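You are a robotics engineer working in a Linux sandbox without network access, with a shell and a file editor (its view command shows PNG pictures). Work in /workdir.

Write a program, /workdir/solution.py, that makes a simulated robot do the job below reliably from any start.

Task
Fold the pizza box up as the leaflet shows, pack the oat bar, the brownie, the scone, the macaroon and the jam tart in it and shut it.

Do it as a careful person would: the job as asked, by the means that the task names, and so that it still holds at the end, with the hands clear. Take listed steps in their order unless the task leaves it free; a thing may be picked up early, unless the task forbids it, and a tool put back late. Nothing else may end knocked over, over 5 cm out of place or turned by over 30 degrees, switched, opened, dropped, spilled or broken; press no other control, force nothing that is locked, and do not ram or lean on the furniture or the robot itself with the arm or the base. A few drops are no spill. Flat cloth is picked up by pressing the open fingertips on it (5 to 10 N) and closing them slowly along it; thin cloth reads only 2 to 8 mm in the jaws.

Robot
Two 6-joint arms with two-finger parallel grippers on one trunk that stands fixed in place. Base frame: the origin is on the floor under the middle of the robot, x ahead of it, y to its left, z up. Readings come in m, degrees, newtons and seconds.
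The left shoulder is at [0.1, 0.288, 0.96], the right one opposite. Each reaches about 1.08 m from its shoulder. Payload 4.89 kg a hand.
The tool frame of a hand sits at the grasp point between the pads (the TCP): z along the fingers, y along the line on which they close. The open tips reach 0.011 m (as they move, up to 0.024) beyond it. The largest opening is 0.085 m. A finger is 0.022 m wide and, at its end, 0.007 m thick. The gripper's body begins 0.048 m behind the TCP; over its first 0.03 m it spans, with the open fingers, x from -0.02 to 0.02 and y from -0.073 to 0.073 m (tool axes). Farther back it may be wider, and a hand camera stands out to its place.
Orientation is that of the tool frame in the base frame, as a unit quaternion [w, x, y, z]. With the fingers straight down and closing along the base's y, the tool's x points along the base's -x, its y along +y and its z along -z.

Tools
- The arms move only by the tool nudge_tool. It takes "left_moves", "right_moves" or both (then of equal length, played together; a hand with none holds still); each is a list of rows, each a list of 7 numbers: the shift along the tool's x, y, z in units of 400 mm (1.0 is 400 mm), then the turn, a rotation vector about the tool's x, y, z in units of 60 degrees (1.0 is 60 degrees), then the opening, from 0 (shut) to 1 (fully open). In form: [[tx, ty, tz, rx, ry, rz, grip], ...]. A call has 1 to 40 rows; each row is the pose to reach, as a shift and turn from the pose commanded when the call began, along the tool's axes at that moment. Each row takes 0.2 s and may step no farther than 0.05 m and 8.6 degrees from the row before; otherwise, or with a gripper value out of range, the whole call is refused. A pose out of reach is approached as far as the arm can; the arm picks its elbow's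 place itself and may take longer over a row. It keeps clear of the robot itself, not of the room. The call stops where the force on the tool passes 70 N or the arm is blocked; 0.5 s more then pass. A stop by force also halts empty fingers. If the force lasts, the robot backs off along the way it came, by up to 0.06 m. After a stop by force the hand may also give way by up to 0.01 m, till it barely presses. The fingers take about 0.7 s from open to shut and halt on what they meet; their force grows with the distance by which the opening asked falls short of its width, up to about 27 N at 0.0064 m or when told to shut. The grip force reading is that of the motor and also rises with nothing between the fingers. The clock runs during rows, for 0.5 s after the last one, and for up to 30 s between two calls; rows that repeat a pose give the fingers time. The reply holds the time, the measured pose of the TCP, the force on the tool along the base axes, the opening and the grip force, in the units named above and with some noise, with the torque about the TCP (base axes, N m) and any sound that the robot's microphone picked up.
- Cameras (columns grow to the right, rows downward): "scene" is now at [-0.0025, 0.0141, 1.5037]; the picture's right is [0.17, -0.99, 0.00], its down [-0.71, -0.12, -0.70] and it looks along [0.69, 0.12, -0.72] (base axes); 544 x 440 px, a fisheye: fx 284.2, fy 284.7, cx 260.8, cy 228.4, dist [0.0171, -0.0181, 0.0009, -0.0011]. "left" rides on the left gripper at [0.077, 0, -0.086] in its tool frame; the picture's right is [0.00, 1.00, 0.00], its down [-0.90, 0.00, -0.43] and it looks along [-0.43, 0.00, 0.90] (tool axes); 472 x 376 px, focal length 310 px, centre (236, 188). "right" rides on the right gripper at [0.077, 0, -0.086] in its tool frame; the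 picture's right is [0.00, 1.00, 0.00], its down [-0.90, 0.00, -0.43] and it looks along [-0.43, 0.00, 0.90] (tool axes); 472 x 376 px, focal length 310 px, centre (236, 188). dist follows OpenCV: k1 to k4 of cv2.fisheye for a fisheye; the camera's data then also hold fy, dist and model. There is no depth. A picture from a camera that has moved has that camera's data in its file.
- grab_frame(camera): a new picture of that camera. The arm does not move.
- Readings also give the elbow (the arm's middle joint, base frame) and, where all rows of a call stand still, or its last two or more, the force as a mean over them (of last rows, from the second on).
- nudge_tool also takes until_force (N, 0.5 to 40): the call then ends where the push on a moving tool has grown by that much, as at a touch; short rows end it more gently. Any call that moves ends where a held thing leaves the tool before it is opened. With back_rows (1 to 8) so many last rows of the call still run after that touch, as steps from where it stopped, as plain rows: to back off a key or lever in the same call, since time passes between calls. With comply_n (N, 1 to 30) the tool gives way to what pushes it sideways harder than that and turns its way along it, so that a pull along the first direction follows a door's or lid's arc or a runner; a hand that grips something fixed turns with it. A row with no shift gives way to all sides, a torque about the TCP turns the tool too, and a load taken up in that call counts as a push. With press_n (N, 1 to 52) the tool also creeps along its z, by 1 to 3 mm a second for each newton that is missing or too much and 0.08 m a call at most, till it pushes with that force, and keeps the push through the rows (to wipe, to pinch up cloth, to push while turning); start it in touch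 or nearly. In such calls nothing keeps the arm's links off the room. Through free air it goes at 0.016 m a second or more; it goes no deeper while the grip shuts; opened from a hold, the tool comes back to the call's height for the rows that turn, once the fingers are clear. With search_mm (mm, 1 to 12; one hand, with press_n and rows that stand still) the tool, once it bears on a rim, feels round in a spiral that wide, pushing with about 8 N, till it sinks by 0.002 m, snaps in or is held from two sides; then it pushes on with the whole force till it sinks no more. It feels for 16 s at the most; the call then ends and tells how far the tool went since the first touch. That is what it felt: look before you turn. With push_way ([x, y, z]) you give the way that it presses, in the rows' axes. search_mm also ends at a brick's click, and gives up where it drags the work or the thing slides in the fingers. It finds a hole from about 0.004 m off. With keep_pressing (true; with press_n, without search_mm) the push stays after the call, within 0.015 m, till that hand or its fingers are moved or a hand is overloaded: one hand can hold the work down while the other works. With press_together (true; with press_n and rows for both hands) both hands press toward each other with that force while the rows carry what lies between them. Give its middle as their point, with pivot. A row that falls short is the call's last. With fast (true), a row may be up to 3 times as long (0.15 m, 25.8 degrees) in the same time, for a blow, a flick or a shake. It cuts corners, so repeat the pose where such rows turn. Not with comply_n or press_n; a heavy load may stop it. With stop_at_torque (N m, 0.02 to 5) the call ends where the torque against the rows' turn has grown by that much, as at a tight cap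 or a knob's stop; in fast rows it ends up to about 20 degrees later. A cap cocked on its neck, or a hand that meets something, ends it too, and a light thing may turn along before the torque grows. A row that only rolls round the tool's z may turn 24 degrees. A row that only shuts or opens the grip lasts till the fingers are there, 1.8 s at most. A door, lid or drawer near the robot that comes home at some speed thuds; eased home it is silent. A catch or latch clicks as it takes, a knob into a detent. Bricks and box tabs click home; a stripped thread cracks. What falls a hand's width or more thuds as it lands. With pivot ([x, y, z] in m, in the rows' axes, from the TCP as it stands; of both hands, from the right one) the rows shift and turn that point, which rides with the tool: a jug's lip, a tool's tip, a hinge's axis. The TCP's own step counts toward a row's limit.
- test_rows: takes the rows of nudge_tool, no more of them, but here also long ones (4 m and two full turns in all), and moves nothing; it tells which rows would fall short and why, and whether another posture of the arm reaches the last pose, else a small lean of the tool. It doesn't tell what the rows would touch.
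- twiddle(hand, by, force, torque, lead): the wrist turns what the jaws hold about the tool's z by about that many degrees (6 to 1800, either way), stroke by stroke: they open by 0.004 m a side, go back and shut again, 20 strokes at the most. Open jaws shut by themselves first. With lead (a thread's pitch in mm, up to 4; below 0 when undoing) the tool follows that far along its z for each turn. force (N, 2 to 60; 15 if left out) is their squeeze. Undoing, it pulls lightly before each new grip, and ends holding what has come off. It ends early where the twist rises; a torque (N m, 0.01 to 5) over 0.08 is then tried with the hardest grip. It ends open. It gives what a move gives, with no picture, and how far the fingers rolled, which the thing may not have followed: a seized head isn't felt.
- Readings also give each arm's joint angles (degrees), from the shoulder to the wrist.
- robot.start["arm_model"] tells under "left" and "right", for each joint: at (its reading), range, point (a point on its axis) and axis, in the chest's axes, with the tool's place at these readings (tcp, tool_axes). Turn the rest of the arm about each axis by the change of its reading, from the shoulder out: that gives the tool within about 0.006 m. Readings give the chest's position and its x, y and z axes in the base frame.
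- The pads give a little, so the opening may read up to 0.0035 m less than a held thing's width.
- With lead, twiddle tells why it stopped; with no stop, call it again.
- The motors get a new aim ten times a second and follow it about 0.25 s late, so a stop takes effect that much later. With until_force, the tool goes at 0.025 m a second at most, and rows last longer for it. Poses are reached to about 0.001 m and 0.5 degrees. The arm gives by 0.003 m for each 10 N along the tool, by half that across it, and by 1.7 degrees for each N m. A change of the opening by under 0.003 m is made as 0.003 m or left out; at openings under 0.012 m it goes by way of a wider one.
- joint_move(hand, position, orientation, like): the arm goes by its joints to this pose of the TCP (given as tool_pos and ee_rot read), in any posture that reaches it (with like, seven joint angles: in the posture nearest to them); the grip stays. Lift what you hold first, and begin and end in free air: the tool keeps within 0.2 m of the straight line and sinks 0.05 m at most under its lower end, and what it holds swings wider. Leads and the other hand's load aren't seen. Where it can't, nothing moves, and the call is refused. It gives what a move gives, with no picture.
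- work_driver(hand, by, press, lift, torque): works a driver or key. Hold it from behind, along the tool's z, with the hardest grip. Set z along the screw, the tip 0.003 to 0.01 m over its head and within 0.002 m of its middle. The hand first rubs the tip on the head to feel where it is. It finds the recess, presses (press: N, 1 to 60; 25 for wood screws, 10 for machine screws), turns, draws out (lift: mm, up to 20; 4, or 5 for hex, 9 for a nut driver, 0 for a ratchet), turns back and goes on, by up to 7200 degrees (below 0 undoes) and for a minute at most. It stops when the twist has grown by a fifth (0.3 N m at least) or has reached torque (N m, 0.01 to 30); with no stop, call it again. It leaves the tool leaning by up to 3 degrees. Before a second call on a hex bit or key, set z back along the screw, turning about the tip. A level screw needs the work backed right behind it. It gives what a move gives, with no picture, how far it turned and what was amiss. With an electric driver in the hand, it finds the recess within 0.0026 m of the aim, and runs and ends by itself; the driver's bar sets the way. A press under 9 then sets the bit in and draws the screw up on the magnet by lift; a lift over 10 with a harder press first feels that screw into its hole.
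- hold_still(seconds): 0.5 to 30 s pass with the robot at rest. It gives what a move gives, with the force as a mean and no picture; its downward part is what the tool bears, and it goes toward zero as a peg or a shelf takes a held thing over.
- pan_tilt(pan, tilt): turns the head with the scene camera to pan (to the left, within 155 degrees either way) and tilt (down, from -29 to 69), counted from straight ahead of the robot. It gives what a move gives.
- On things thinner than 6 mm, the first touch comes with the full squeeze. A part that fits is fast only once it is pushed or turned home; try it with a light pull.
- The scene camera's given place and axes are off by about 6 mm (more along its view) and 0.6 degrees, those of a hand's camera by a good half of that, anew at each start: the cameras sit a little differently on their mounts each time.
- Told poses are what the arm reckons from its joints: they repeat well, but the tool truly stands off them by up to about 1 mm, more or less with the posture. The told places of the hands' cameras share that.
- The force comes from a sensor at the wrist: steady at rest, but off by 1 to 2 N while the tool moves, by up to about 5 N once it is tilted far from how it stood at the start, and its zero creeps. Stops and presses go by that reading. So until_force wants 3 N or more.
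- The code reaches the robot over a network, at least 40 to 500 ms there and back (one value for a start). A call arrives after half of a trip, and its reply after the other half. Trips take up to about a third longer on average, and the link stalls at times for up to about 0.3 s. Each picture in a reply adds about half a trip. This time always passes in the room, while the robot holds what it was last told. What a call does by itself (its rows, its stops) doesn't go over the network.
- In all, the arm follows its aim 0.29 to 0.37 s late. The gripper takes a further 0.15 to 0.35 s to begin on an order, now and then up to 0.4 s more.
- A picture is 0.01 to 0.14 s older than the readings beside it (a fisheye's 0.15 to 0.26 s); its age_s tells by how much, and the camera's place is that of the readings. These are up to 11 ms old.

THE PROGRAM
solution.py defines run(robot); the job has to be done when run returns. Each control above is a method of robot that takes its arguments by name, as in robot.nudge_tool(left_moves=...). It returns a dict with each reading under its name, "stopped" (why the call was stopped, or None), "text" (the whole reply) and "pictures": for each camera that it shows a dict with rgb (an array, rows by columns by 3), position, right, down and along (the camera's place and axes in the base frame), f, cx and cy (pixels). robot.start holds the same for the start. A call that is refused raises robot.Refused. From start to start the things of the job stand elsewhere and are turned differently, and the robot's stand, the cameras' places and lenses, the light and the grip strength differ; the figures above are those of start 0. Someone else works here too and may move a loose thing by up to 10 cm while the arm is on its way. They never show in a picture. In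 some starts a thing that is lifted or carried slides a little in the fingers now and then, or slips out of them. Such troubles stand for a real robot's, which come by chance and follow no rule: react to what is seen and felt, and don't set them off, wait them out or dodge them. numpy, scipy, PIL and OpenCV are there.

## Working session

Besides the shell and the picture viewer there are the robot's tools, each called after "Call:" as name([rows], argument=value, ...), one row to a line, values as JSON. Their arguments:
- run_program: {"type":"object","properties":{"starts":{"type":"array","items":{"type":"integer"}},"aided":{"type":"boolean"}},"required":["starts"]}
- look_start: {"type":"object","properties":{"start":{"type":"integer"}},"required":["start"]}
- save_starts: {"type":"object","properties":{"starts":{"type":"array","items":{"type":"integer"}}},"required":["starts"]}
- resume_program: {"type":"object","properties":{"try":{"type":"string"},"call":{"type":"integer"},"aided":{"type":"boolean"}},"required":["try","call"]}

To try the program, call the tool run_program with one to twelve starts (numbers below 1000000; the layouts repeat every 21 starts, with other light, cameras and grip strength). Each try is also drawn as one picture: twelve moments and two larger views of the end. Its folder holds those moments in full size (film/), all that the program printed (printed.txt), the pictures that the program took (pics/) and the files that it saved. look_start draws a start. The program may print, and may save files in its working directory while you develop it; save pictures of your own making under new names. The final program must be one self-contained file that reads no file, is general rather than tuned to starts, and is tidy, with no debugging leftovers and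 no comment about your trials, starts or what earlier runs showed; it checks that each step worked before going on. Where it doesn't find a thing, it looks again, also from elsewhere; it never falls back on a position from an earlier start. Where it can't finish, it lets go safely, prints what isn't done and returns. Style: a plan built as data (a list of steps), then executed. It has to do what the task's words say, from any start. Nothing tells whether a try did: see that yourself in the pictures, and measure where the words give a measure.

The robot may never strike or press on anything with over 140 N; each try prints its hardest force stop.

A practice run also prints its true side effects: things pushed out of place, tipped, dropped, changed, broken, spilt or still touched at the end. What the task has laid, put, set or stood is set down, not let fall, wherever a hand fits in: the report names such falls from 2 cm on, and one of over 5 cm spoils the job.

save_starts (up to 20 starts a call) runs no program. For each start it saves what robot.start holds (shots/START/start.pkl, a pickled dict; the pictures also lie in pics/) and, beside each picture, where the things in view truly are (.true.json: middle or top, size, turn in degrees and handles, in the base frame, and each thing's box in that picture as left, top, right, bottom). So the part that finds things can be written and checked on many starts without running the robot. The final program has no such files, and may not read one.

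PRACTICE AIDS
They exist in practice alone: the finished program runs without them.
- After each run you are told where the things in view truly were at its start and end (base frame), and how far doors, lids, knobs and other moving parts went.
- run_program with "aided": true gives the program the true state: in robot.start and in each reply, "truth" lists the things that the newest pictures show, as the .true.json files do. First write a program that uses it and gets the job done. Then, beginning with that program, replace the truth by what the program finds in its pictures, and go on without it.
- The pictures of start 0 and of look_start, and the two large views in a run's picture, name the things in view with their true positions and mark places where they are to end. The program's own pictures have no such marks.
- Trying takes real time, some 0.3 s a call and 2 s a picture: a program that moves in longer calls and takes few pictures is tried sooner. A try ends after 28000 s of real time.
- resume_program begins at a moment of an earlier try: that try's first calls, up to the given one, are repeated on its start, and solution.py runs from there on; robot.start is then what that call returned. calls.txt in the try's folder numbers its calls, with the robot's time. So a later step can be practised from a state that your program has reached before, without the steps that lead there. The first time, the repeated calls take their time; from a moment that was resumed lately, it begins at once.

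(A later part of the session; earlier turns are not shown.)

```bash
cd /workdir && cat src/d_fold.py src/g_plan.py src/dev.py src/exp.py tools/resume.py
```

```text
# ---------------------------------------------------------------- folding the tray

GIVE = 0.00036     # how far the arm yields sideways, in m for each N
TABS = 2           # on the inner wall; each clicks as it enters its slot
FLIPS = (1, -1)


def finger_axes(out, outward, sideways, flip):
    """Tool axes that turn the shut fingers' narrow side toward a crease, and their cost."""
    z = -Z - out * math.tan(math.radians(outward)) - cross(Z, out) * math.tan(math.radians(sideways))
    return axes(z, flip * out), 0.0004 * abs(outward) + 0.0003 * abs(sideways)


def lift_edge(cell, name, alongs, spots, to=55):
    """Pry a flat panel off the table: push on its edge toward the crease and take it up by friction.
    The holding hand leans against that push, and the push allows for what the arm will give as it rises."""
    rig, length = cell.rig, PANELS[name].length

    def stroke(carton, along, *lean):
        crease, out, _ = carton.crease(name, along)
        R, cost = finger_axes(out, *lean)
        sideways = cross(Z, out)
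        edge = crease + out * length - Z * CARD / 2 - sideways * (R[:, 2] @ sideways) * tip_depth(0)
        pose = Pose(edge + out * tip_reach(R, -out) + Z * tip_reach(R, -Z), R)
        beside, lifted = pose.shifted(0.008 * out), pose.shifted(length * (swing(out, Z, to)[0] - out))
        return 2 * cost + 0.001 * alongs.index(along), [beside.shifted(0.08 * Z), beside, lifted]

    hand, _, poses = cell.together(stroke, [alongs, (0, -8, 5), (0, -12, 12, -24, 24, -34, 34), FLIPS], spots,
                                   with_children(name), [{name: to}])
    out = cell.carton.crease(name)[1]

    def along_arc(start, radius, angles, **options):
        rig.move(hand, [start.shifted(radius * (swing(out, Z, a)[0] - out)) for a in angles], **options)
        return (rig.force(hand) - idle) @ swing(out, Z, angles[-1])[0]

    rig.press(cell.holder, 40, max(rig.force(cell.holder) @ out + 4, 0) * GIVE * out, keep_pressing=True)
    for below, newtons in ((0.005, 15), (0.0, 17), (0.005, 19), (0.0, 19)):
        rig.move(hand, [poses[1].shifted(0.006 * Z)], step=0.025)
        if rig.shift(hand, -0.011 * Z, step=0.001, until_force=4):
            rig.shift(hand, 0.0004 * Z, dwell=1)
        else:
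            rig.shift(hand, (0.005 - below) * Z, dwell=1)
        idle = rig.force(hand)
        if not rig.shift(hand, -0.016 * out, step=0.001, until_force=4):
            raise Failed(f"the edge of the {name} was not felt")
        rig.shift(hand, -13 * GIVE * out - 0.0012 * Z, step=0.002, dwell=2)
        push, down = np.array([out, Z]) @ (rig.force(hand) - idle)
        rig.shift(hand, ((push - newtons - max(down, 2)) * out + min(down - 2, 0) * Z) * GIVE, step=0.002, dwell=2)
        start = rig.aim[hand]
        radius = length - (rig.place(hand) - start.p) @ out
        borne = along_arc(start, radius, (5, 11, 18, 25), dwell=1)
        note("pried", name, hand, round(push, 1), round(borne, 1))
        if borne > 3:
            more = max(14 - borne, 0) * GIVE
            borne = along_arc(start.shifted(-more * out), radius - more, np.linspace(30, to, 6), dwell=7)
            note("lifted", round(borne, 1))
        rig.shift(hand, 0.025 * out + 0.005 * Z, step=0.02)
        rig.trail[hand].clear()
        if borne > 3:
            cell.rise(hand)
            cell.carton = cell.carton.folded({name: 20})
            return
        rig.settle(hand)
    raise Failed(f"the {name} did not come up with the finger")


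def behind_panel(R, crease, out, length, angle, lap, table):
    """The pose in which the shut fingers bear on the outer face of a panel that stands at this angle."""
    away, face = swing(out, Z, angle)
    up, along = -R[:, 2], cross(Z, out)
    up = unit(up - along * (up @ along))
    point = crease + length * away - face * CARD / 2 - lap * (up if up @ face > 0 else away)
    corners = tip_corners(R)
    p = point - corners[np.argmax(corners @ (face - out if angle < 90 else face))]
    p -= along * ((p + R[:, 2] * tip_depth(0) - crease) @ along)
    p[2] = max(p[2], table + CARD / 2 + tip_reach(R, -Z))
    return Pose(p, R)


def push_over(cell, name, alongs, spots, to):
    """Push a lifted panel well past the upright and keep it there, so that it springs back to about upright."""
    rig, begin = cell.rig, np.clip(cell.carton.angles[name] - 12, 8, 45)

    def arc(carton, along, R, angles):
        crease, out, _ = carton.crease(name, along)
        return [behind_panel(R, crease, out, PANELS[name].length, a, 0.01, cell.top) for a in angles]

    def stroke(carton, along, *lean):
        out = carton.crease(name)[1]
        R, cost = finger_axes(out, *lean)
        poses = arc(carton, along, R, (begin, 60, 90, 115, to))
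        first = poses[0].shifted(0.008 * out)
        return cost + 0.001 * alongs.index(along), [first.shifted(0.075 * Z), first, *poses, poses[2].shifted(0.05 * Z)]

    hand, (along, *_), poses = cell.together(stroke, [alongs, (0, -12, 15, 28), (0, -15, 15, -28, 28), FLIPS], spots,
                                             with_children(name), either(name, 60, 90, 115, to))
    idle = rig.force(hand)
    rig.move(hand, [poses[1], *arc(cell.carton, along, poses[0].R, np.arange(to, begin, -5)[::-1])], step=0.02, dwell=1)
    borne = np.linalg.norm(rig.force(hand) - idle)
    note("pushed", name, hand, round(borne, 1))
    probe(cell)
    rig.wait(9)
    rig.move(hand, arc(cell.carton, along, poses[0].R, np.arange(to, 69, -8)), step=0.025)
    cell.rise(hand)
    cell.carton = cell.carton.folded({name: KEEPS * (to - 4) if borne > 1.8 else 0})


def fold_up(cell, name, alongs, spots, rest, least):
    """Fold a panel that lies on the table so that it comes to rest at an angle, and no lower than least."""
    to = 4 + rest / KEEPS
    for _ in range(3):
        if cell.carton.angles[name] < 12:
            lift_edge(cell, name, alongs, spots)
        push_over(cell, name, alongs, spots, to)
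        cell.look(focus=(0, np.clip(spots[0][1], -0.16, 0)), watch=either(name, 68, 50, 20, 0))
        if cell.carton.angles[name] > least:
            return
        to = min(to + min(rest - cell.carton.angles[name], 4) / KEEPS, 166)
    raise Failed(f"the {name} does not stay up")


def fold_ear(cell, name, spots, to):
    """Pinch an ear from above and turn it about its crease."""
    rig, side, now = cell.rig, PANELS[name].parent, cell.carton.angles[name]

    def pinch(carton, angle, flip, lean, grip=0.0, over=0.0):
        upright = carton.folded({side: np.clip(carton.angles[side], 86, 89.5)})
        crease, out, inner = upright.crease(name)
        up, away = upright.plate(side)[2], swing(out, inner, angle)[0]
        wrist = swing(up, away, lean)[0]
        return Pose(crease + 0.038 * away + (0.013 + over) * up + tip_depth(0) * wrist, axes(-wrist, flip * away), grip)

    def stroke(carton, *grasp):
        return 0.0008 * abs(grasp[1]), [pinch(carton, now, *grasp, 0.55, 0.045), pinch(carton, now, *grasp, 0.55),
                                        *(pinch(carton, a, *grasp) for a in (45, 80, 115, to)),
                                        pinch(carton, 92, *grasp, 0.25, 0.045)]

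    hand, grasp, poses = cell.together(stroke, [FLIPS, (0, -8, 8, -16, 16)], spots, with_children(side),
                                       either(name, now, 90, to))
    if rig.move(hand, [poses[1]], step=0.005, until_force=6):
        raise Failed(f"the fingers came down on the {name}")
    rig.grip(hand, 0)
    if not 0.001 < rig.width(hand) < 0.006:
        raise Failed(f"the {name} is not between the fingers")
    rig.move(hand, [pinch(cell.carton, a, *grasp) for a in np.linspace(now, to, 20)])
    note("ear", name, hand, rig.width(hand), rig.force(hand))
    probe(cell)
    rig.wait(9)
    held = 0.001 < rig.width(hand) < 0.006
    rig.move(hand, [pinch(cell.carton, a, *grasp) for a in np.linspace(to, 92, 9)])
    rig.grip(hand, 0.25)
    rig.move(hand, [poses[-1]], step=0.025)
    if not held:
        raise Failed(f"the {name} slipped out of the fingers")
    cell.carton = cell.carton.folded({name: KEEPS * to})


def wall_state(wall, roll):
    return {"front wall": wall, "wall top": roll / 3, "inner wall": roll * 2 / 3}


FRONT = [*with_children("front wall"), "near front ear", "far front ear"]


def raise_front(cell, spots):
    """Get under the inner wall, stand the front wall up against the ears and start the roll."""
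    rig = cell.rig
    states = [(0, 16), (10, 20), (20, 22), (35, 24), (50, 25), (65, 25), (80, 25), (90, 30), (91, 50), (91, 70), (91, 90)]
    if cell.carton.angles["inner wall"] < 12:
        lift_edge(cell, "inner wall", (0,), spots)

    def arc(carton, R):
        return [behind_panel(R, carton.folded(wall_state(wall, roll)).crease("inner wall")[0], carton.y,
                             PANELS["inner wall"].length, wall + roll, 0.012, cell.top) for wall, roll in states]

    def stroke(carton, outward, *lean):
        R, cost = finger_axes(carton.y, outward, *lean)
        poses = arc(carton, R)
        first = poses[0].shifted(0.012 * carton.y)
        return cost - 0.0008 * outward, [first.shifted(0.08 * Z), first, *poses[::2], poses[-1].shifted(0.06 * Z)]

    hand, _, poses = cell.together(stroke, [(22, 10), (0, -15, 15, -28, 28), FLIPS], spots, FRONT,
                                   [wall_state(*state) for state in states[::3]])
    way, idle = arc(cell.carton, poses[0].R), rig.force(hand)
    rig.move(hand, [poses[1]], step=0.025)
    rig.move(hand, way, step=0.006, dwell=1)
    borne = np.linalg.norm(rig.force(hand) - idle)
    note("front", hand, round(borne, 1))
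    probe(cell)
    rig.move(hand, [*way[-2:3:-1], way[4].shifted(0.02 * cell.carton.y + 0.03 * Z)], step=0.02)
    cell.rise(hand)
    if borne < 2:
        raise Failed("the front wall was not felt")
    cell.carton = cell.carton.folded(wall_state(49, 36))


def top_press(carton, x, lean, back, roll):
    """A push down on the top of the front wall with the shut fingertips."""
    R = axes(turn(carton.x, back) @ leaning(carton.x, lean), turn(Z, roll) @ carton.y)
    corners = tip_corners(R)
    lowest = corners[corners[:, 2] < corners[:, 2].min() + 0.004].mean(0)
    pose = Pose(carton.at(x, 0.092, 0.05) - lowest * [1, 1, 0] + Z * tip_reach(R, -Z), R)
    return 0.0001 * abs(lean) + 0.0004 * abs(back) + 0.002 * (roll % 180 > 0), [pose.shifted(0.05 * Z), pose]


def roll_wall(cell, spots):
    """Roll the inner wall over with one finger while the other backs the front wall, squeeze it and click it home."""
    rig, wide = cell.rig, 0.47

    def astride(carton, R, x, y, z, grip):
        """Fingers on both sides of the front wall, the outer pad at y and the tips at height z."""
        tips = carton.at(x, y - grip * STROKE / 2, z)
        return Pose(tips - carton.x * (R[:, 2] @ carton.x) * tip_depth(grip) + Z * tip_reach(R, -Z, grip), R, grip)

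    def on_inner_wall(carton, R, x, wall, roll):
        """Under load the tip keeps to one spot or creeps toward the crease; dragged the other way, it would curl in."""
        point, _, away, face = carton.folded(wall_state(wall, roll)).plate("inner wall")
        touch = point + np.interp(wall + roll, (95, 145, 190), (0.032, 0.039, 0.037)) * away - face * CARD / 2 - carton.centre
        return astride(carton, R, x, touch @ carton.y + 0.007 + wide * STROKE, touch[2], wide)

    def presses(hand, pinch):
        """The other hand's pushes on the wall's top that keep clear of this hand's pinch."""
        body = balls(hand, pinch)
        gaps = [(score, option, ball_gap(swept, body)) for score, option, swept in tops[OTHER[hand]] if body is not None]
        return sorted(((score + 1.5 * min(gap, ROOMY), option) for score, option, gap in gaps if gap > 0.005),
                      key=lambda entry: -entry[0])

    def stroke(carton, x, lean, flip):
        R = axes(leaning(carton.x, lean), flip * carton.x)
        first = on_inner_wall(carton, R, x, 35, 36).shifted(0.015 * carton.y)
        pinch = astride(carton, R, x, 0.099, 0.013, 0.14)
        helped = [presses(hand, pinch) for hand in HANDS if roll_of(hand, pinch) is not None]
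        cost = 0.0005 * abs(lean) - min((found[0][0] if found else -1 for found in helped), default=-1)
        return cost, [first.shifted(0.04 * Z), first, on_inner_wall(carton, R, x, 90, 70),
                      astride(carton, R, x, 0.0995, 0.026, wide), pinch]

    places = [x for x in (-0.07, -0.048, 0.048, 0.07) if cell.table.local(cell.carton.at(x, 0.09))[0] > 0.005]
    tops = {hand: cell.rank(cell.options(top_press, [places, (0, -15, 15, -28, 28, -40, 40), (0, -10, 10), (0, 90, 180, 270)],
                                         [hand]), []) for hand in HANDS}
    hand, (x, _, _), poses = cell.together(stroke, [(0.04, 0.02, -0.02), (0, -12, 12), FLIPS], spots, FRONT,
                                           [wall_state(86, roll) for roll in (62, 110)])
    carton, R, helpers = cell.carton, poses[0].R, presses(hand, poses[-1])
    if not helpers:
        raise Failed("the other hand cannot get at the wall's top")
    raising = [on_inner_wall(carton, R, x, *state) for state in ((45, 42), (55, 50), (70, 55), (85, 60), (90, 70))]
    rolling = [on_inner_wall(carton, R, x, 90, roll) for roll in (85, 100, 115)]
    rig.move(hand, [poses[1], *raising], step=0.008)
    rig.move(hand, [*rolling, poses[-2]], step=0.003, dwell=2)
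    rig.move(hand, [astride(carton, R, x, 0.099, 0.026, grip) for grip in np.linspace(wide, 0.14, 22)], dwell=4)
    rig.move(hand, [poses[-1]], step=0.004)
    rig.grip(hand, 0)
    note("rolled", hand, x, rig.width(hand), rig.force(hand))
    probe(cell)
    cell.carton = carton.folded(wall_state(90, 180))
    try:
        if not 0.007 < rig.width(hand) < 0.012:
            raise Failed("the inner wall did not roll over")
        click_home(cell, hand, helpers[0][1].choice)
    except Failed:
        if rig.clicks < TABS:
            cell.carton = carton.folded(wall_state(51, 100))
            raise
    finally:
        rig.grip(hand, 0.4)
        cell.rise(hand)
    walls = ("near side", "far side", "near front ear", "far front ear", *with_children("front wall"))
    cell.carton = carton.folded(dict.fromkeys(walls, 90.0))


def click_home(cell, pinching, choice):
    """Push the top of the pinched front wall down, and ease the pinch, until its tabs are in their slots."""
    rig, hand = cell.rig, OTHER[pinching]
    above, pose = top_press(cell.carton, *choice)[1]
    cell.let_go()
    cell.join(hand, above)
    rig.move(hand, [pose.shifted(0.008 * Z)], step=0.02)
    try:
        for grip, newtons in ((0, 30), (0, 50), (0.125, 52), (0.125, 15), (0, 52), (0.125, 52)):
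            rig.grip(pinching, grip, dwell=2)
            if grip and rig.clicks >= TABS:
                break
            rig.press(hand, newtons, keep_pressing=True)
            note("top", grip, newtons, rig.place(hand)[2] - pose.p[2], rig.width(pinching), rig.clicks)
    finally:
        rig.shift(hand, 0.05 * Z, step=0.015)
    if rig.clicks < TABS:
        raise Failed("the tabs did not click home")


def seat_wall(cell):
    """Push the locked front wall down in its middle, so that the tabs go all the way in."""
    rig = cell.rig
    cell.look()
    hand, _, _, (_, pose) = cell.alone(top_press, [[0], (0, -15, 15, -28, 28), [0], (0, 90, 180, 270)])
    cell.glance(hand)
    rig.move(hand, [pose.shifted(0.008 * Z)], step=0.02)
    rig.press(hand, 45)
    height = rig.place(hand)[2] - pose.p[2]
    note("seated", hand, height, rig.force(hand))
    cell.rise(hand)
    if abs(height - 0.002) > 0.004:
        raise Failed("the wall's top was not felt at its height")


# ---------------------------------------------------------------- the plan

class Step(NamedTuple):
    says: str
    action: object
    arguments: tuple = ()


AT_EDGE = 0.058     # from the table's edge to the base's middle while the lid has to overhang
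BASE = [(0, 0), (0, 0.025), (0, -0.025), (0.02, 0.045), (0.02, -0.045), (-0.02, 0.045), (-0.02, -0.045)]
BASE_BACK = [(0, -0.02), (0, -0.04), (0.025, -0.035), (-0.02, -0.035), (0, 0)]
BASE_FRONT = [(0, 0.02), (0, 0.04), (0.025, 0.035), (-0.02, 0.035), (0, 0)]
LID = [(0, -0.23), (0.02, -0.23), (0, -0.19), (-0.02, -0.2), (0, -0.27)]

PLAN = [
    Step("find the blank", survey),
    Step("fold the near side up", fold_up, ("near side", (-0.05, 0, 0.05, -0.07), [(0.02, 0.02), (0.04, 0), *BASE], 81, 75)),
    Step("draw the blank to the table's edge", slide, ("near side", AT_EDGE, 0.245, 0.04, 0.39)),
    Step("fold the far side up", fold_up, ("far side", (0.05, 0, -0.05), [(-0.018, -0.02), (-0.018, 0.02), *BASE], 81, 75)),
    Step("fold the far front ear in", fold_ear, ("far front ear", BASE_BACK, 147)),
    Step("fold the near front ear in", fold_ear, ("near front ear", BASE_BACK, 147)),
    Step("fold the near back ear in", fold_ear, ("near back ear", BASE_FRONT, 153)),
    Step("fold the far back ear in", fold_ear, ("far back ear", BASE_FRONT, 153)),
    Step("stand the front wall up", raise_front, (BASE_BACK,)),
    Step("roll the front wall over its ears and lock it", roll_wall, (BASE_BACK,)),
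    Step("push the locked wall all the way down", seat_wall),
    Step("bring the lid within reach of both hands", slide, ("front wall", AT_EDGE, 0.13, 0.13)),
    Step("fold the back wall up", raise_lid, (BASE_FRONT, 1)),
    Step("lay the lid on the table", lay_lid, (BASE_FRONT,)),
    Step("fold the near wing up", fold_up, ("near wing", (0.012, 0.05, -0.025, -0.05), LID, 90.5, 86.5)),
    Step("fold the far wing up", fold_up, ("far wing", (-0.012, -0.05, 0.025, 0.05), LID, 90.5, 86.5)),
    Step("fold the flap up", fold_up, ("flap", (0, 0.025), LID, 71, 64)),
    Step("raise the lid", raise_lid, (BASE_FRONT, 9)),
    Step("push the box fully onto the table", slide, ("front wall", 0.11, 0.14, 0.13)),
    *(Step(f"pack the {name}", pack, (name,)) for name in PASTRIES),
    Step("see that all five are in the box", count_pastries),
    Step("shut the lid", shut_lid),
    Step("take the hands away", clear_hands),
]
ATTEMPTS = 5


def withdraw(cell):
    """Take both hands out of whatever they are at, the holding one last."""
    for hand in sorted(HANDS, key=lambda hand: hand == cell.holder) if cell.table else ():
        try:
            if hand == cell.holder:
                cell.let_go()
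            cell.rig.back_out(hand, cell.top + CLEAR)
        except Failed as trouble:
            print(f"while backing out, {trouble}")


def carry_out(cell, step):
    cell.springs = []
    for attempt in range(ATTEMPTS):
        cell.doubt = 0.003 * attempt
        try:
            if attempt and step.action is not survey:
                find_again(cell)
            if step.action not in (slide, clear_hands) and adrift(cell, 0.03):
                slide(cell, *cell.berth[0])
            step.action(cell, *step.arguments)
            return True
        except (Failed, cell.rig.robot.Refused) as trouble:
            print(f"{step.says}: {trouble}")
            if isinstance(trouble, Blocked):
                cell.widen()
            cell.unsure = cell.springs
            withdraw(cell)
    return False


def run(robot):
    cell = Cell(robot)
    for done, step in enumerate(PLAN):
        if not carry_out(cell, step):
            print("Not done:", "; ".join(rest.says for rest in PLAN[done:]))
            return
    print("The box is folded, packed and shut.")


# ---- development aids
NAMES={n:'pizza box '+n.replace('near wing','right lid wing').replace('far wing','left lid wing').replace('near','right').replace('far','left').replace('flap','lid flap') for n in PANELS if n!='base'}
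SHORT={n:''.join(w[0] for w in n.split()) for n in NAMES}; SHORT.update({'far wing':'fwg','near wing':'nwg','flap':'flap','lid':'lid'})
SEEN={}; LOG=[]; TRUTH={}
def note(*a): say('   #',*[np.round(x,4) if isinstance(x,(np.ndarray,float)) else x for x in a])
def say(*a): TRACE.append(' '.join(map(str,a)))
def truth_of(cell,r):
    T={t['name']:t for t in r.get('truth',[])}; TRUTH.update(T)
    ch={SHORT[n]:round(T[k]['now']) for n,k in NAMES.items() if k in T and abs(T[k]['now']-SEEN.get(n,0))>(0.6 if STEP[0].startswith('shut') else 1.5)}
    SEEN.update({n:T[k]['now'] for n,k in NAMES.items() if k in T and SHORT[n] in ch})
    if ch: say('     true',ch)
    return T
def true_pose(T):
    M={'pizza box':('centre',0,0),'pizza box right side':('pivot',-0.0915,0),'pizza box left side':('pivot',0.0915,0),'pizza box front wall':('pivot',0,0.0965),'pizza box back wall':('pivot',0,-0.0965)}
    A=np.array([v[1:] for k,v in M.items() if k in T]); B=np.array([T[k][v[0]][:2] for k,v in M.items() if k in T])
    if len(A)<2: return None
    a,b=A-A.mean(0),B-B.mean(0); psi=math.degrees(math.atan2((a[:,0]*b[:,1]-a[:,1]*b[:,0]).sum(),(a*b).sum()))
    return B.mean(0)-turn(Z,psi)[:2,:2]@A.mean(0),psi
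VAR=[0]
def variant(k): return (VAR[0]>>k)&1
def probe(cell,cam=None):
    if cam: cell.view(cam)
def probe_pastries(cell,found):
    T=getattr(cell,'T',{})
    say('     spot',len(LOG)-1,{n:(((p.foot-[*T[n]['centre'][:2],T[n]['foot_top_z'][0]])*1000).round().tolist() if n in T else '?') for n,p in found.items()},'missed',[n for n in PASTRIES if n in T and n not in found])
def _view(self,camera):
    self.rig.wait(0.6); r=self.rig.robot.grab_frame(camera=camera); self.T=truth_of(self,r)
    v=View(camera,r['pictures'][camera],np.vstack([self.body(h) for h in HANDS]),self.mounts[camera])
    self.whites[camera].append(v.palest()); v.white=np.median(self.whites[camera],0)
    LOG.append(dict(camera=camera,picture=r['pictures'][camera],arms=v.arms,mount=self.mounts[camera].copy(),truth=self.T,step=STEP[0],t=self.rig.reading.get('t'),
                    carton=self.carton and (self.carton.centre,self.carton.yaw,dict(self.carton.angles)),table=self.table and tuple(self.table),fixtures={k:tuple(b) for k,b in self.fixtures.items()},
                    pastries={k:tuple(b) for k,b in self.pastries.items()},packed=dict(self.packed),aim={h:tuple(p) for h,p in self.rig.aim.items()}))
    return v
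Cell.view=_view
def error(cell):
    tp=true_pose(getattr(cell,'T',{}))
    return '' if tp is None else 'err %s %.1f'%(((cell.carton.centre[:2]-tp[0])*1000).round(1),cell.carton.yaw-tp[1])
_fit=Cell.fit
def fit_logged(self,view,watch):
    c=self.carton; ok=_fit(self,view,watch); LOG[-1]['watch']=watch
    say('     look',len(LOG)-1,view.name,'ok' if ok else 'BAD','moved',((self.carton.centre-c.centre)*1000).round(1)[:2],error(self),{SHORT[n]:round(self.carton.angles[n]) for o in watch for n in o} or '')
    return ok
Cell.fit=fit_logged
STEP=['']; SNAPS={}; TRACE=[]; COUNT=[0]; RESUME=None; ONLY=None
class Proxy:
    def __init__(s,robot): s._r=robot; s.start=dict(robot.start); s.Refused=robot.Refused
    def __getattr__(s,name):
        def call(**k):
            import inspect
            r=getattr(s._r,name)(**k); COUNT[0]+=1
            h=[h for h in HANDS if h+'_moves' in k]; f=lambda v,n=4:np.round(np.array(v,float),n).tolist()
            who='<'.join(x.function for x in inspect.stack(0)[1:6] if x.function not in('move','shift','carry_out','run'))
            line=f"{COUNT[0]} {r.get('t','')} {name if not h else h[0]} {who}"
            if h and name!='test_rows':
                h=h[0]; o={a:b for a,b in k.items() if 'moves' not in a and a!='push_way'}
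                line+=f" n{len(k[h+'_moves'])} {o or ''} p{f(r[h+'_tool_pos'])} F{f(r[h+'_force'],1)} w{r[h+'_gripper_width']} g{r[h+'_finger_force']} oF{f(r[OTHER[h]+'_force'],0)} {r['stopped'] or ''} {[l for l in r['text'].splitlines() if l.startswith('heard') or 'short' in l or 'reach' in l] or ''}"
            TRACE.append(line); return r
        return call
def snapshot(cell):
    d={k:v for k,v in cell.__dict__.items() if k not in('rig','T','carton','table','fixtures','pastries')}
    d.update(carton=cell.carton and (cell.carton.centre,cell.carton.yaw,dict(cell.carton.angles)),table=cell.table and tuple(cell.table),fixtures={k:tuple(b) for k,b in cell.fixtures.items()},pastries={k:tuple(b) for k,b in cell.pastries.items()},aim={h:tuple(p) for h,p in cell.rig.aim.items()},offset=cell.rig.offset,call=COUNT[0])
    import copy; return copy.deepcopy(d)
def restore(cell,d):
    d=dict(d); COUNT[0]=d.pop('call'); aim=d.pop('aim',None); d.pop('step',None)
    cell.rig.offset=d.pop('offset',cell.rig.offset); d['mounts']={k:np.r_[v,0,0][:8] for k,v in d['mounts'].items()}
    if aim: cell.rig.aim={h:Pose(*p) for h,p in aim.items()}
    d.update(carton=Carton(*d['carton']),table=Table(*d['table']),fixtures={k:Block(*b) for k,b in d['fixtures'].items()},pastries={k:Pastry(*b) for k,b in d['pastries'].items()})
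    cell.__dict__.update(d)
_carry_out=carry_out
def carry_out(cell,step):
    global RESUME
    if RESUME:
        if step.says!=RESUME['step']: return True
        restore(cell,RESUME); RESUME=None
    if STEP[0] and STEP[0]==ONLY: SNAPS[step.says]=snapshot(cell); raise SystemExit
    SNAPS[step.says]=snapshot(cell); TRACE.append('== '+step.says)
    STEP[0]=step.says; ok=_carry_out(cell,step)
    if step.action is survey and ok:
        say('    #',error(cell),'top %.4f'%cell.top,'table',cell.table.corner[:2].round(3),round(cell.table.length,3),round(cell.table.depth,3),{h[0]:(o[:2]*1000).round(1).tolist() for h,o in cell.rig.offset.items()})
    return ok
_run=run
_print=print
def print(*a): say('!!',*a); _print(*a)
def run(robot):
    import pickle
    robot=Proxy(robot); VAR[0]=int(np.asarray(robot.start['pictures']['left']['rgb'],np.int64).sum()%4) if not RESUME else 3; say('variant',VAR[0])
    if RESUME: robot.start['pictures']={h:dict(rgb=np.zeros((376,472,3),np.uint8),**RESUME['lens'][h]) for h in HANDS}
    lens={h:{k:v for k,v in robot.start['pictures'][h].items() if k!='rgb'} for h in HANDS}
    try: _run(robot)
    except SystemExit: pass
    finally:
        with open('log.pkl','wb') as f: pickle.dump(LOG,f)
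        with open('snaps.pkl','wb') as f: pickle.dump({k:{**v,'lens':lens} for k,v in SNAPS.items()},f)
        with open('trace.txt','w') as f: f.write('\n'.join(TRACE)+'\n')
import inspect
_move=Rig.move; CELL=[]
_ci=Cell.__init__
def ci(self,robot): _ci(self,robot); CELL.append(self)
Cell.__init__=ci
def angles(cell,hand,tag):
    cell.view(hand); T=cell.T; c=cell.carton; p=cell.rig.place(hand)-c.centre; f=cell.rig.force(hand); a=cell.rig.aim[hand].p-c.centre
    print(tag,len(LOG)-1,{SHORT[n]:round(T[k]['now']) for n,k in NAMES.items() if k in T and SHORT[n] in('fw','wt','iw')},'p',(np.array([p@c.x,p@c.y,p[2]])*1000).round(1),'aim',(np.array([a@c.x,a@c.y,a[2]])*1000).round(1),'F',np.array([f@c.x,f@c.y,f[2]]).round(1),cell.rig.width(hand),cell.rig.reading[hand+'_finger_force'])
def move(self,hand,poses,step=0.04,**k):
    if inspect.stack(0)[1].function!='roll_wall' or len(poses)<2: return _move(self,hand,poses,step,**k)
    cell=CELL[0]
    if len(poses)==6: _move(self,hand,poses[:4],step,**k); angles(cell,hand,'70'); _move(self,hand,poses[4:],step,**k); angles(cell,hand,'raised')
    elif len(poses)==4:
        for p in poses: _move(self,hand,[p],step); angles(cell,hand,'down')
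    else:
        raise SystemExit
Rig.move=move
"""resume.py RUN 'step prefix' ['last step prefix'] [extra.py]: builds solution.py that goes on from that step."""
import sys,os,pickle,base64,subprocess
sys.path.insert(0,'/workdir/tools'); os.chdir('/workdir'); subprocess.run('./build.sh')
from lg import *
run,pre=sys.argv[1:3]; last=sys.argv[3] if len(sys.argv)>3 else ''
name=lambda p:[s.says for s in S.PLAN if s.says.startswith(p)][0]
f=f'runs/{run}/snaps.pkl'
if os.path.exists(f):
    d=[v for k,v in pickle.load(open(f,'rb')).items() if k.startswith(pre)][0]
else:
    L=log(run); k=[i for i,e in enumerate(L) if e['step'].startswith(pre)][0]; e=L[k]
    calls=[l.split() for l in open(f'runs/{run}/calls.txt')]; grabs=[int(c[0]) for c in calls if c[-1]=='grab_frame']
    d=dict(carton=e['carton'],table=e['table'],fixtures=e['fixtures'],pastries=e['pastries'],mounts={x['camera']:x['mount'] for x in L},call=grabs[k-1]-1 if k>8 else 26,
           lens={x['camera']:{a:b for a,b in x['picture'].items() if a!='rgb'} for x in L})
d['step']=name(os.environ.get('AS',pre))
open('src/res.py','w').write(f"import pickle,base64\nRESUME=pickle.loads(base64.b64decode({base64.b64encode(pickle.dumps(d))!r}))\nONLY={last and name(last)!r}\n"+(open(sys.argv[4]).read() if len(sys.argv)>4 else ''))
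subprocess.run(['./build.sh','res.py']); print('try',run,'call',d['call'])
```

```bash
cd /workdir && cat src/e_lid.py; cat tools/lg.py tools/sub.py; cat tools/m2.py
```

```text
# ---------------------------------------------------------------- moving the carton and working its lid

def slide(cell, name, depth, nose, middle, elbow_room=0.0):
    """Pinch an upright wall and slide the carton square to the table, its base's middle this far from the edge.
    It goes to the place midway between the arms, plus middle, as far as nose keeps it off the board."""
    rig, table = cell.rig, cell.table
    cell.let_go()
    cell.look()
    start = cell.carton
    centre, R, half, _ = cell.fixtures["board"]
    board = table.local(centre + (grid(np.zeros(3), X, (1, 1), 0.05) * half) @ R.T).reshape(-1, 3)
    room = board[board[:, 0] < depth + 0.2, 1].min(initial=table.length) - nose
    along = min(room, middle - (table.corner + depth * table.inward)[1] / table.R[1, 1])
    while np.linalg.norm((table.corner + table.R @ (depth, along - 0.1, 0) - SHOULDER["right"])[:2]) < elbow_room:
        depth += 0.005
    yaw = start.yaw + math.degrees(math.atan2(table.inward @ start.y, table.inward @ start.x))

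    def way_by(aside):
        stops = [start.centre, table.corner + table.R @ (depth, min(along, table.local(start.centre)[1]) - aside, 0),
                 table.corner + table.R @ (depth, along, 0)]
        turned = [start.placed(stops[0] + (stops[1] - stops[0]) * t, start.yaw + (yaw - start.yaw) * t)
                  for t in np.linspace(0, 1, 5)]
        return turned + [start.placed(stops[2], yaw)]

    def board_gap(carton):
        return block_gap(np.c_[mark_places(carton, MARKS)[0], np.zeros(len(MARKS))], [cell.fixtures["board"]])

    way = max((way_by(aside) for aside in (0, 0.02, 0.04, 0.06)), key=lambda way: min(0.015, *map(board_gap, way[1:])))

    def pinch(carton, along, lean, flip):
        point, sideways, away, face = carton.plate(name)
        R = axes(-swing(away, sideways, lean)[0], flip * sideways)
        point = point + along * sideways + 0.03 * away + (0.0035 if name == "front wall" else 0) * face
        return Pose(point - R[:, 2] * tip_depth(0), R)

    def stroke(_, along, lean, flip):
        grasps = [pinch(carton, along, lean, flip) for carton in way]
        return 0.0002 * abs(lean) + 0.05 * abs(along), [grasps[0].shifted(0.06 * Z).opened(0.5), grasps[0].opened(0.5),
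                                                         *grasps, grasps[-1].shifted(0.06 * Z).opened(0.4)]

    hand, _, _, poses = cell.alone(stroke, [(0, -0.04, 0.04), (0, -15, 15, -30, 30), FLIPS])
    cell.glance(hand)
    if rig.move(hand, poses[1:2], step=0.005, until_force=5):
        raise Failed(f"the fingers came down on the {name}")
    rig.grip(hand, 0)
    if not 0.001 < rig.width(hand) < 0.012:
        raise Failed(f"the {name} is not between the fingers")
    rig.move(hand, poses[2:-1], step=0.012)
    rig.grip(hand, 0.4)
    rig.move(hand, poses[-1:], step=0.025)
    cell.carton = way[-1]
    cell.look()
    if abs(table.local(cell.carton.centre)[0] - depth) > 0.008 or abs(cell.carton.yaw - yaw) > 3:
        raise Failed("the carton did not come along")
    cell.berth = (name, depth, nose, middle, elbow_room), cell.carton.centre, cell.carton.yaw


def adrift(cell, allowed):
    """Whether the carton lies off the place to which it was last slid."""
    if not cell.berth:
        return False
    _, centre, yaw = cell.berth
    return np.linalg.norm(cell.carton.centre - centre) + 0.002 * abs(cell.carton.yaw - yaw) > allowed


def lid_state(total):
    return {"back wall": min(total, 90), "lid": max(total - 90, 0)}


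def raise_lid(cell, spots, seconds):
    """Reach under the lid where it overhangs the table and swing it up with the back wall."""
    rig = cell.rig
    cell.carton = cell.carton.folded({"base": 0})
    if adrift(cell, 0.012):
        slide(cell, *cell.berth[0])
    width = 0.087 if cell.carton.angles["near wing"] > 45 else 0.117

    def under(carton, R, total):
        point, _, away, face = carton.folded(lid_state(total)).plate("lid")
        tips = point + 0.03 * away - carton.x * width - face * CARD / 2 + R[:, 2] * 0.012
        across = unit(cross(away, R[:, 2]))
        across *= np.sign(across @ face)
        return Pose(tips - across * tip_reach(R, across) - R[:, 2] * tip_depth(0), R)

    def stroke(carton, veer, lean, roll):
        z = leaning(turn(Z, veer) @ -carton.x, lean)
        arc = [under(carton, axes(z, turn(z, roll) @ Z), total) for total in (0, 25, 50, 75, 90)]
        beside = arc[0].shifted(-0.008 * Z - 0.035 * carton.x)
        cost = 0.0001 * abs(veer) + 0.0003 * abs(lean - 58) + 0.003 * (roll % 180 > 0)
        return cost, [beside.shifted(0.09 * Z), beside, arc[0].shifted(-0.008 * Z), *arc, arc[2].shifted(-0.05 * carton.x)]

    hand, _, poses = cell.together(stroke, [(0, -20, 20, -35, 35, 50), (48, 56, 65), (0, 90, 180, 270)], spots,
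                                   with_children("back wall"), [lid_state(total) for total in (50, 75, 92)])
    if adrift(cell, 0.012):
        raise Failed("the carton has left the table's edge")
    arc = [under(cell.carton, poses[0].R, total) for total in np.arange(0, 91, 5)]
    rig.move(hand, poses[1:3], step=0.015, dwell=1)
    idle = rig.force(hand)
    rig.move(hand, arc, dwell=1)
    borne = np.linalg.norm(rig.force(hand) - idle)
    note("raised", hand, borne)
    probe(cell)
    rig.wait(seconds)
    rig.move(hand, [*arc[:7:-1], arc[8].shifted(-0.05 * cell.carton.x)])
    cell.rise(hand)
    cell.carton = cell.carton.folded({"back wall": 38 if borne > 1.5 else 0})
    cell.look(focus=(0, -0.08), watch=either("back wall", 38, 31, 45, 24, 52, 12, 0))
    if cell.carton.angles["back wall"] < 18:
        raise Failed("the back wall did not stay up")


def lay_lid(cell, spots):
    """Lay the lid back on the table, which backs it while its wings and flap are folded; the tray then tips up a little."""
    begin = cell.carton.angles["back wall"] + 12

    def stroke(carton, x, sideways, flip):
        R, cost = finger_axes(-carton.y, 0, sideways, flip)
        poses = []
        for total in np.linspace(begin, 0, 8):
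            point, _, away, face = carton.folded(lid_state(total)).plate("lid")
            touch = point + 0.02 * away + x * carton.x + face * CARD / 2 + 0.011 * carton.y
            poses.append(Pose(touch - carton.x * (R[:, 2] @ carton.x) * tip_depth(0) + Z * tip_reach(R, -Z), R))
        return cost + 0.02 * abs(x), [poses[0].shifted(0.04 * Z), *poses]

    hand, _, poses = cell.together(stroke, [(0, 0.04), (0, -15, 15), FLIPS], spots, with_children("back wall"),
                                   [lid_state(begin - 12)])
    cell.rig.move(hand, poses[1:], step=0.01)
    cell.rig.press(hand, 14)
    cell.rig.wait(4)
    note("laid", hand, cell.rig.force(hand), cell.rig.tip_height(hand) - cell.top)
    cell.rise(hand)
    cell.carton = cell.carton.folded({"back wall": 0})
    cell.look(focus=(0, -0.12), watch=either("back wall", 6, 13, 24, 38))
    if cell.carton.angles["back wall"] > 12:
        raise Failed("the lid did not stay down")
    cell.carton = cell.carton.folded({"back wall": 0, "base": 0.5})


HELD_TO = 146                  # how far the lid is swung while the other hand bears on the front wall
TUCKING = range(163, 171)      # the part of its swing in which the flap passes that wall's top
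TUCKED = 174                   # how far it goes on before the flap is let go
AJAR = [{"back wall": wall, "lid": lid} for wall, lid in ((51, 50), (47, 30), (76, 58), (86, 76), (88, 92))]


def shut_by(carton):
    return carton.angles["back wall"] + carton.angles["lid"]


def press_home(cell, hand):
    """With a fingertip on the lid: push it down to its stop and give its creases time to set."""
    rig = cell.rig
    rig.press(hand, 12)
    note("home", rig.tip_height(hand) - cell.top, rig.force(hand))
    probe(cell, OTHER[hand])
    rig.wait(9)
    rig.shift(hand, 0.06 * Z, step=0.006)
    probe(cell, hand)
    cell.carton = cell.carton.folded({**lid_state(180), "near wing": 88, "far wing": 88, "flap": 90})


def swing_lid(cell):
    """One hand swings the lid over from behind its crease; the other bears on the front wall, then tucks the flap in."""
    rig, carton = cell.rig, cell.carton
    begin = 34 if carton.angles["lid"] < 15 else 60

    def swung(total):
        return carton.folded(lid_state(total))

    def behind(veer, x, roll, total):
        """Near the crease at first, which keeps the back wall up; then farther out, which takes less force."""
        point, _, away, face = swung(total).plate("lid")
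        toward = turn(Z, veer) @ -carton.y
        z = leaning(toward, np.interp(total, (60, 150), (66, 30)))
        R = axes(z, turn(z, roll) @ toward)
        tips, out = R[:, 2] * tip_depth(0), np.interp(total, (HELD_TO - 3, HELD_TO), (0.045, 0.09))
        return Pose(point + out * away + x * carton.x - face * (CARD / 2 + tip_reach(R, face) - tips @ face) - tips, R)

    def push(_, veer, x, roll, back):
        arc = [behind(veer, x, roll, total) for total in (*np.linspace(begin, HELD_TO - 3, 5), HELD_TO, TUCKING[0], 180)]
        return 0.0001 * (abs(veer) + abs(roll)) + 0.05 * (abs(x) + back), [arc[0].shifted(-back * carton.y), *arc]

    def guide(_, x, lean, sideways, flip):
        """Above the front wall, on it, standing off, against the flap as it comes down, and away."""
        down = leaning(carton.y, lean)
        R = axes(down + carton.x * math.tan(math.radians(sideways)), flip * carton.y)
        tips = R[:, 2] * tip_depth(0)
        on_wall = Pose(carton.at(x, 0.096, 0.053) - tips - down * (tip_reach(R, down) - tips @ down), R)
        inner = tips - 0.011 * flip * R[:, 0] - 0.007 * abs(R[2, 1]) * Z
        tuck = []
        for total in TUCKING:
            crease = swung(total).crease("flap")[0] - carton.centre
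            drop = min(0.026, crease[2] - 0.056 - 0.015 * math.tan(math.radians(lean)))
            tuck.append(Pose(carton.at(x, crease @ carton.y + CARD / 2 - 0.12 * drop, crease[2] - drop) - inner, R))
        poses = [on_wall.shifted(0.05 * Z), on_wall, tuck[0].shifted(0.042 * carton.y), *tuck,
                 tuck[-1].shifted(0.02 * carton.y + 0.015 * Z), on_wall.shifted(0.05 * Z + 0.02 * carton.y)]
        return 0.0002 * abs(sideways) + 0.0003 * abs(lean - 24) + 0.05 * abs(x) + 0.02 * (flip < 0), poses

    def clears_lid(hood):
        meetings = [(1, HELD_TO - 12, ()), (1, HELD_TO, ()), (2, HELD_TO + 8, ()), (2, TUCKING[0], ()),
                    (3, TUCKING[0], ["flap"])]
        return all(block_gap(balls(hood.hand, hood.poses[k])[4:], swung(total).blocks([*FRONT, *touched])) > 0.001
                   for k, total, touched in meetings)

    hand = min(HANDS, key=lambda hand: SHOULDER[hand] @ carton.y)
    pushes = cell.options(push, [(0, -20, 20, -35, 35, -50, 50), (0, -0.04, 0.04), (0, -30, 30), (0.04, 0.07, 0.1)], [hand])
    pushes = [entry for entry in cell.rank(pushes, []) if block_gap(balls(hand, entry[1].poses[0]), carton.blocks()) > 0.006]
    guides = cell.options(guide, [(0, -0.045, 0.045), (24, 18, 30), (0, 15, -15, 28, -28, 40), FLIPS], [OTHER[hand]])
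    guides = [entry for entry in cell.rank(guides, []) if clears_lid(entry[1])]
    pairs = [(a[0] + b[0] + 1.5 * min(gap, ROOMY), a[1], b[1], a[2])
             for a, b in itertools.product(pushes, guides) if (gap := ball_gap(a[2], b[2])) > 0.005]
    if not pairs:
        raise OutOfReach("the hands cannot both get at the lid")
    _, pusher, hood, swept = max(pairs, key=lambda pair: pair[0])
    above, on_wall, standing_off, *tucking = hood.poses
    note("lid", pusher.choice, hood.choice, len(pushes), len(guides), len(pairs))

    def swing_on(start, end):
        arc = [behind(*pusher.choice[:3], total) for total in np.linspace(start, end, 2 + int(end - start) // 3)]
        if rig.move(hand, arc, dwell=1, until_force=15):
            raise Failed("the lid catches on something")
        note("swung", end, rig.force(hand))
        probe(cell, hood.hand); probe(cell, hand)

    def tuck_in():
        cell.carton = swung(TUCKING[0])
        seen = cell.fit(cell.view(hood.hand), [lid_state(TUCKING[0] - 8)])
        slid = cell.carton.centre - carton.centre
        if not seen or np.linalg.norm(slid) > 0.018:
            raise Failed("the box has slid away under the lid")
        *tuck, loose, away = (pose.shifted(slid) for pose in tucking)
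        rig.move(hood.hand, tuck[:1], step=0.005, dwell=1)
        arc = [behind(*pusher.choice[:3], total) for total in range(TUCKING[0], TUCKED + 1)]
        rig.move_both({hand: arc, hood.hand: tuck + tuck[-1:] * (len(arc) - len(tuck))})
        note("tucked", rig.force(hand), rig.force(hood.hand))
        rig.move(hood.hand, [loose, away], step=0.012)

    cell.make_way(hand, swept)
    cell.travel(hand, pusher.poses[0])
    cell.join(hood.hand, above)
    cell.glance(hood.hand)
    rig.move(hood.hand, [on_wall.shifted(0.003 * Z)], step=0.02)
    rig.press(hood.hand, 22, keep_pressing=True)
    note("hood", hood.hand, rig.place(hood.hand) - on_wall.p)
    if abs(rig.place(hood.hand)[2] - on_wall.p[2] + 0.002) > 0.004:
        raise Failed("the guiding hand missed the front wall")
    cell.springs = AJAR
    try:
        rig.move(hand, pusher.poses[1:2], step=0.012)
        swing_on(begin, HELD_TO)
        rig.shift(hood.hand, 0.012 * Z + 0.006 * carton.y, step=0.006)
        rig.settle(hood.hand)
        rig.move(hood.hand, [standing_off], step=0.015)
        swing_on(HELD_TO, TUCKING[0])
        tuck_in()
        swing_on(TUCKED, 180)
        press_home(cell, hand)
    finally:
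        reached = np.argmin([np.linalg.norm(pose.p - rig.aim[hand].p) for pose in pusher.poses])
        rig.move(hand, pusher.poses[:reached][::-1], step=0.02)
        rig.trail[hand].clear()
        rig.trail[hood.hand].clear()


def press_lid(cell):
    """Push home a lid that stands ajar with its flap tucked in."""
    def stroke(carton, *lean):
        R, cost = finger_axes(carton.y, *lean)
        point, _, away, face = carton.plate("lid")
        pose = Pose(point + 0.1 * away - 0.006 * face - R[:, 2] * tip_depth(0) * [1, 1, 0] + Z * tip_reach(R, -Z), R)
        return cost, [pose.shifted(0.06 * Z), pose]

    hand, _, _, poses = cell.alone(stroke, [(0, -15, 15, -30), (0, -15, 15, -30, 30), FLIPS])
    cell.rig.move(hand, poses[1:], step=0.01)
    press_home(cell, hand)


def shut_lid(cell):
    cell.look(focus=(0, -0.02), watch=cell.springs or either("back wall", 37, 30, 44))
    if shut_by(cell.carton) < 160:
        swing_lid(cell)
    else:
        press_lid(cell)
    cell.rig.wait(5)
    cell.springs = cell.unsure = AJAR
    cell.look(watch=AJAR, slant=40)
    cell.unsure = []
    if shut_by(cell.carton) < 177 or abs(cell.carton.angles["back wall"] - 88) > 5:
        raise Failed("the lid did not stay shut")


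def clear_hands(cell):
    for hand in HANDS:
        if not cell.park(hand, height=cell.top + 0.3):
            raise Failed(f"the {hand} hand has no free way back")
import sys,pickle,numpy as np
sys.path.insert(0,'/workdir/tools')
from mock import load
S=load()
def log(run): return pickle.load(open(f'/workdir/runs/{run}/log.pkl','rb'))
_init=S.View.__init__
S.View.__init__=lambda s,n,p,a,m:_init(s,n,p,a,np.r_[m,0,0][:8])
def sub(f,*pairs):
    f='/workdir/src/'+f; s=open(f).read()
    for a,b in zip(pairs[::2],pairs[1::2]):
        assert a in s,(f,a); s=s.replace(a,b)
    open(f,'w').write(s)
def between(f,a,b,new):
    f='/workdir/src/'+f; s=open(f).read(); i=s.index(a); j=s.index(b,i) if b else len(s); open(f,'w').write(s[:i]+new+s[j:])
"""Kinematic dry run of the whole plan: real scene picture for the room, perfect looks."""
import sys; sys.path.insert(0,'/workdir/tools')
from mock import *
from cam import truth
import io,contextlib
def go(i,verbose):
    S=load(); X,Y,Z=np.eye(3); r=Mock(i); T=truth(i); S.TRUTH.update(T)
    arms0=np.vstack([S.balls(h,S.Rig(r).aim[h]) for h in S.HANDS]); scene=S.View('scene',r.start['pictures']['scene'],arms0,np.zeros(8))
    b=T['pizza box']; true=S.Carton([*b['centre'][:2],0.74],(b['yaw'])%360-180)
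    S.head_view=lambda cell,p:scene; S.search_carton=lambda *a:(0.2,true)
    S.fit_carton=lambda c,*a,**k:(c,[]); S.Cell.view=lambda s,c:scene; S.likeness=lambda *a:None; S.note=(lambda *a:print(*a) if a[0]=='lid' else None)
    ft=S.find_table
    def table(v,c):
        t=ft(v,c); L=max(t.length,1.18) if i%21 in(3,16,17,19,14) else t.length
        if i%21==3: return S.Table(t.corner+t.R[:,1]*(t.length+0.1-1.18),t.inward,1.18,t.depth)
        return t._replace(length=L)
    S.find_table=table; S.feel_table=(lambda f:lambda c:(f(c),0.74)[1])(S.feel_table)
    counts=[]
    def fit(s,view,watch):
        h=s.last; v=s.foresee(h,s.rig.aim[h]); a,b=s.telling(s.carton,v,S.contour(s.carton,v)); counts.append((int(a.sum()),int(b.sum()))); return True
    S.Cell.fit=fit; S.Cell.glance=lambda s,h:None
    tr=S.Cell.travel
    def travel(s,h,g): s.last=h; tr(s,h,g)
    S.Cell.travel=travel
    P={n:S.Pastry(np.array([*T[n]['centre'][:2],0.75]),T[n]['yaw']) for n in S.PASTRIES}
    def spot(cell,h): cell.pastries=dict(P); return P
    S.spot_pastries=spot; S.fit_pastry=lambda v,k,a,f:(1,[p for p in P.values() if np.allclose(p.foot,f)][0]); S.Rig.feels_load=lambda s,h:True; S.probe=lambda *a:None; mp=S.move_pastry
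    def move_pastry(cell,n,sl):
        s=mp(cell,n,sl); k=S.PASTRIES[n]; P[n]=S.Pastry(s,cell.carton.yaw+k.heading); d=np.linalg.norm(s-cell.carton.at(*k.slot,0.003))
        if d>0.001: print(i,n,'slot off',d)
        return s
    S.move_pastry=move_pastry
    nudge=r.nudge_tool
    def nud(until_force=None,**k):
        rows=k.get('left_moves') or k.get('right_moves'); h='left' if 'left_moves' in k else 'right'
        fn=[f.function for f in __import__('inspect').stack(0)[1:5]]
        touch=until_force and ('lift_edge' in fn or 'feel_table' in fn) and 'together' not in fn and 'hold' not in fn
        z0=r.P[h][0].copy(); out=nudge(until_force=until_force if touch else None,**k)
        if not k.get('press_n'):
            f=np.array([0,0,0.])
            if fn[0]=='move' and fn[1] in ('along_arc','push_over','raise_front','raise_lid') and not touch and (fn[1]!='raise_lid' or len(rows)>15): f=np.array([0,0,9.])
            r.f[h]=list(f); out=r.read(out['stopped'])
        elif k['press_n']>=50: out['text']='heard: click, click'
        elif k['press_n'] in(22,45): r.P[h][0]=r.P[h][0]-0.005*Z; out=r.read()
        if 'roll_wall' in fn: out[h+'_gripper_width']=0.0092
        out[h+'_finger_force']=3
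        return out
    r.nudge_tool=nud
    info=[]; team=S.Cell.team
    def team2(s,*a):
        o,hold,body=team(s,*a); sw=np.vstack(S.sweep(o.hand,o.poses)); info.append(f"{o.hand[0]}{o.choice}{'H' if hold else 'k'}{S.ball_gap(sw,body)*1000:.0f}"); return o,hold,body
    S.Cell.team=team2; alone=S.Cell.alone
    def alone2(s,st,ch,blocks=(),without=()):
        o=alone(s,st,ch,blocks,without); g=min(s.room_gap(b,blocks,without) for b in S.sweep(o.hand,o.poses)); info.append(f"{o.hand[0]}{o.choice[-6:]}g{g*1000:.0f}"); return o
    S.Cell.alone=alone2
    cell=S.Cell(r); t0=time.time(); close={}
    def audit(h,p,R,g):
        A,B=S.balls(h,S.Pose(p,R,g)),S.balls(S.OTHER[h],S.Pose(*r.P[S.OTHER[h]]))
        if A is None or B is None: return
        for what,gap in(('arm',S.ball_gap(A,B)),('room',cell.room_gap(A,without=['board']) if cell.table else 1)):
            if gap<0.004 and (what=='arm' or gap<0):
                fn='<'.join([f.function for f in __import__('inspect').stack(0)[2:9] if f.function not in('move','shift','nud','nudge_tool','go','<module>')][:3]); key=(what,st.says[:22],fn); close[key]=min(close.get(key,1),gap)
    r.audit=audit
    import os; J=os.environ.get('JIT'); rng=np.random.default_rng(int(J or 0)*100+i)
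    if J:
        fb=S.find_board; db=np.r_[rng.uniform(-0.012,0.012,2),0]; S.find_board=lambda *a:(lambda b:b._replace(centre=b.centre+db))(fb(*a))
    import os,pickle
    FROM=os.environ.get('FROM'); f=f'/tmp/m2_{i}.pkl'; snaps=pickle.load(open(f,'rb')) if FROM else {}
    for st in S.PLAN:
        if FROM:
            if not st.says.startswith(FROM): continue
            FROM=None; d,PP,P0=snaps[st.says]; S.restore(cell,d); r.P=PP; cell.rig.reading=r.read(); P.update({k:S.Pastry(*v) for k,v in P0.items()})
            if os.environ.get('DIAG'): exec(open(os.environ['DIAG']).read(),{**vars(S),'cell':cell,'S':S,'P':P,'st':st,'i':i}); return
        import copy; snaps[st.says]=(S.snapshot(cell),copy.deepcopy(r.P),{k:tuple(v) for k,v in P.items()}); pickle.dump(snaps,open(f,'wb'))
        t1=time.time(); info.clear(); n=len(counts)
        try: st.action(cell,*st.arguments)
        except S.Failed as e: print(i,'FAILED',st.says,e,info); return
        if J and st.action is S.slide: cell.carton=cell.carton.placed(cell.carton.centre+np.r_[rng.uniform(-0.005,0.005,2),0],cell.carton.yaw+rng.uniform(-1.5,1.5))
        if verbose: print(f"T{r.t:.0f} cpu{time.time()-t1:.1f}",st.says,*info,counts[n:])
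    for k,g in close.items(): print(i,'CLOSE',k,round(g*1000))
    print(i,'ok sim',round(r.t),'calls',r.n,'cpu',round(time.time()-t0),'looks',len(counts),'weakest',sorted(counts,key=min)[:3])
for a in sys.argv[1:]: go(int(a.rstrip('v')),a.endswith('v'))
```

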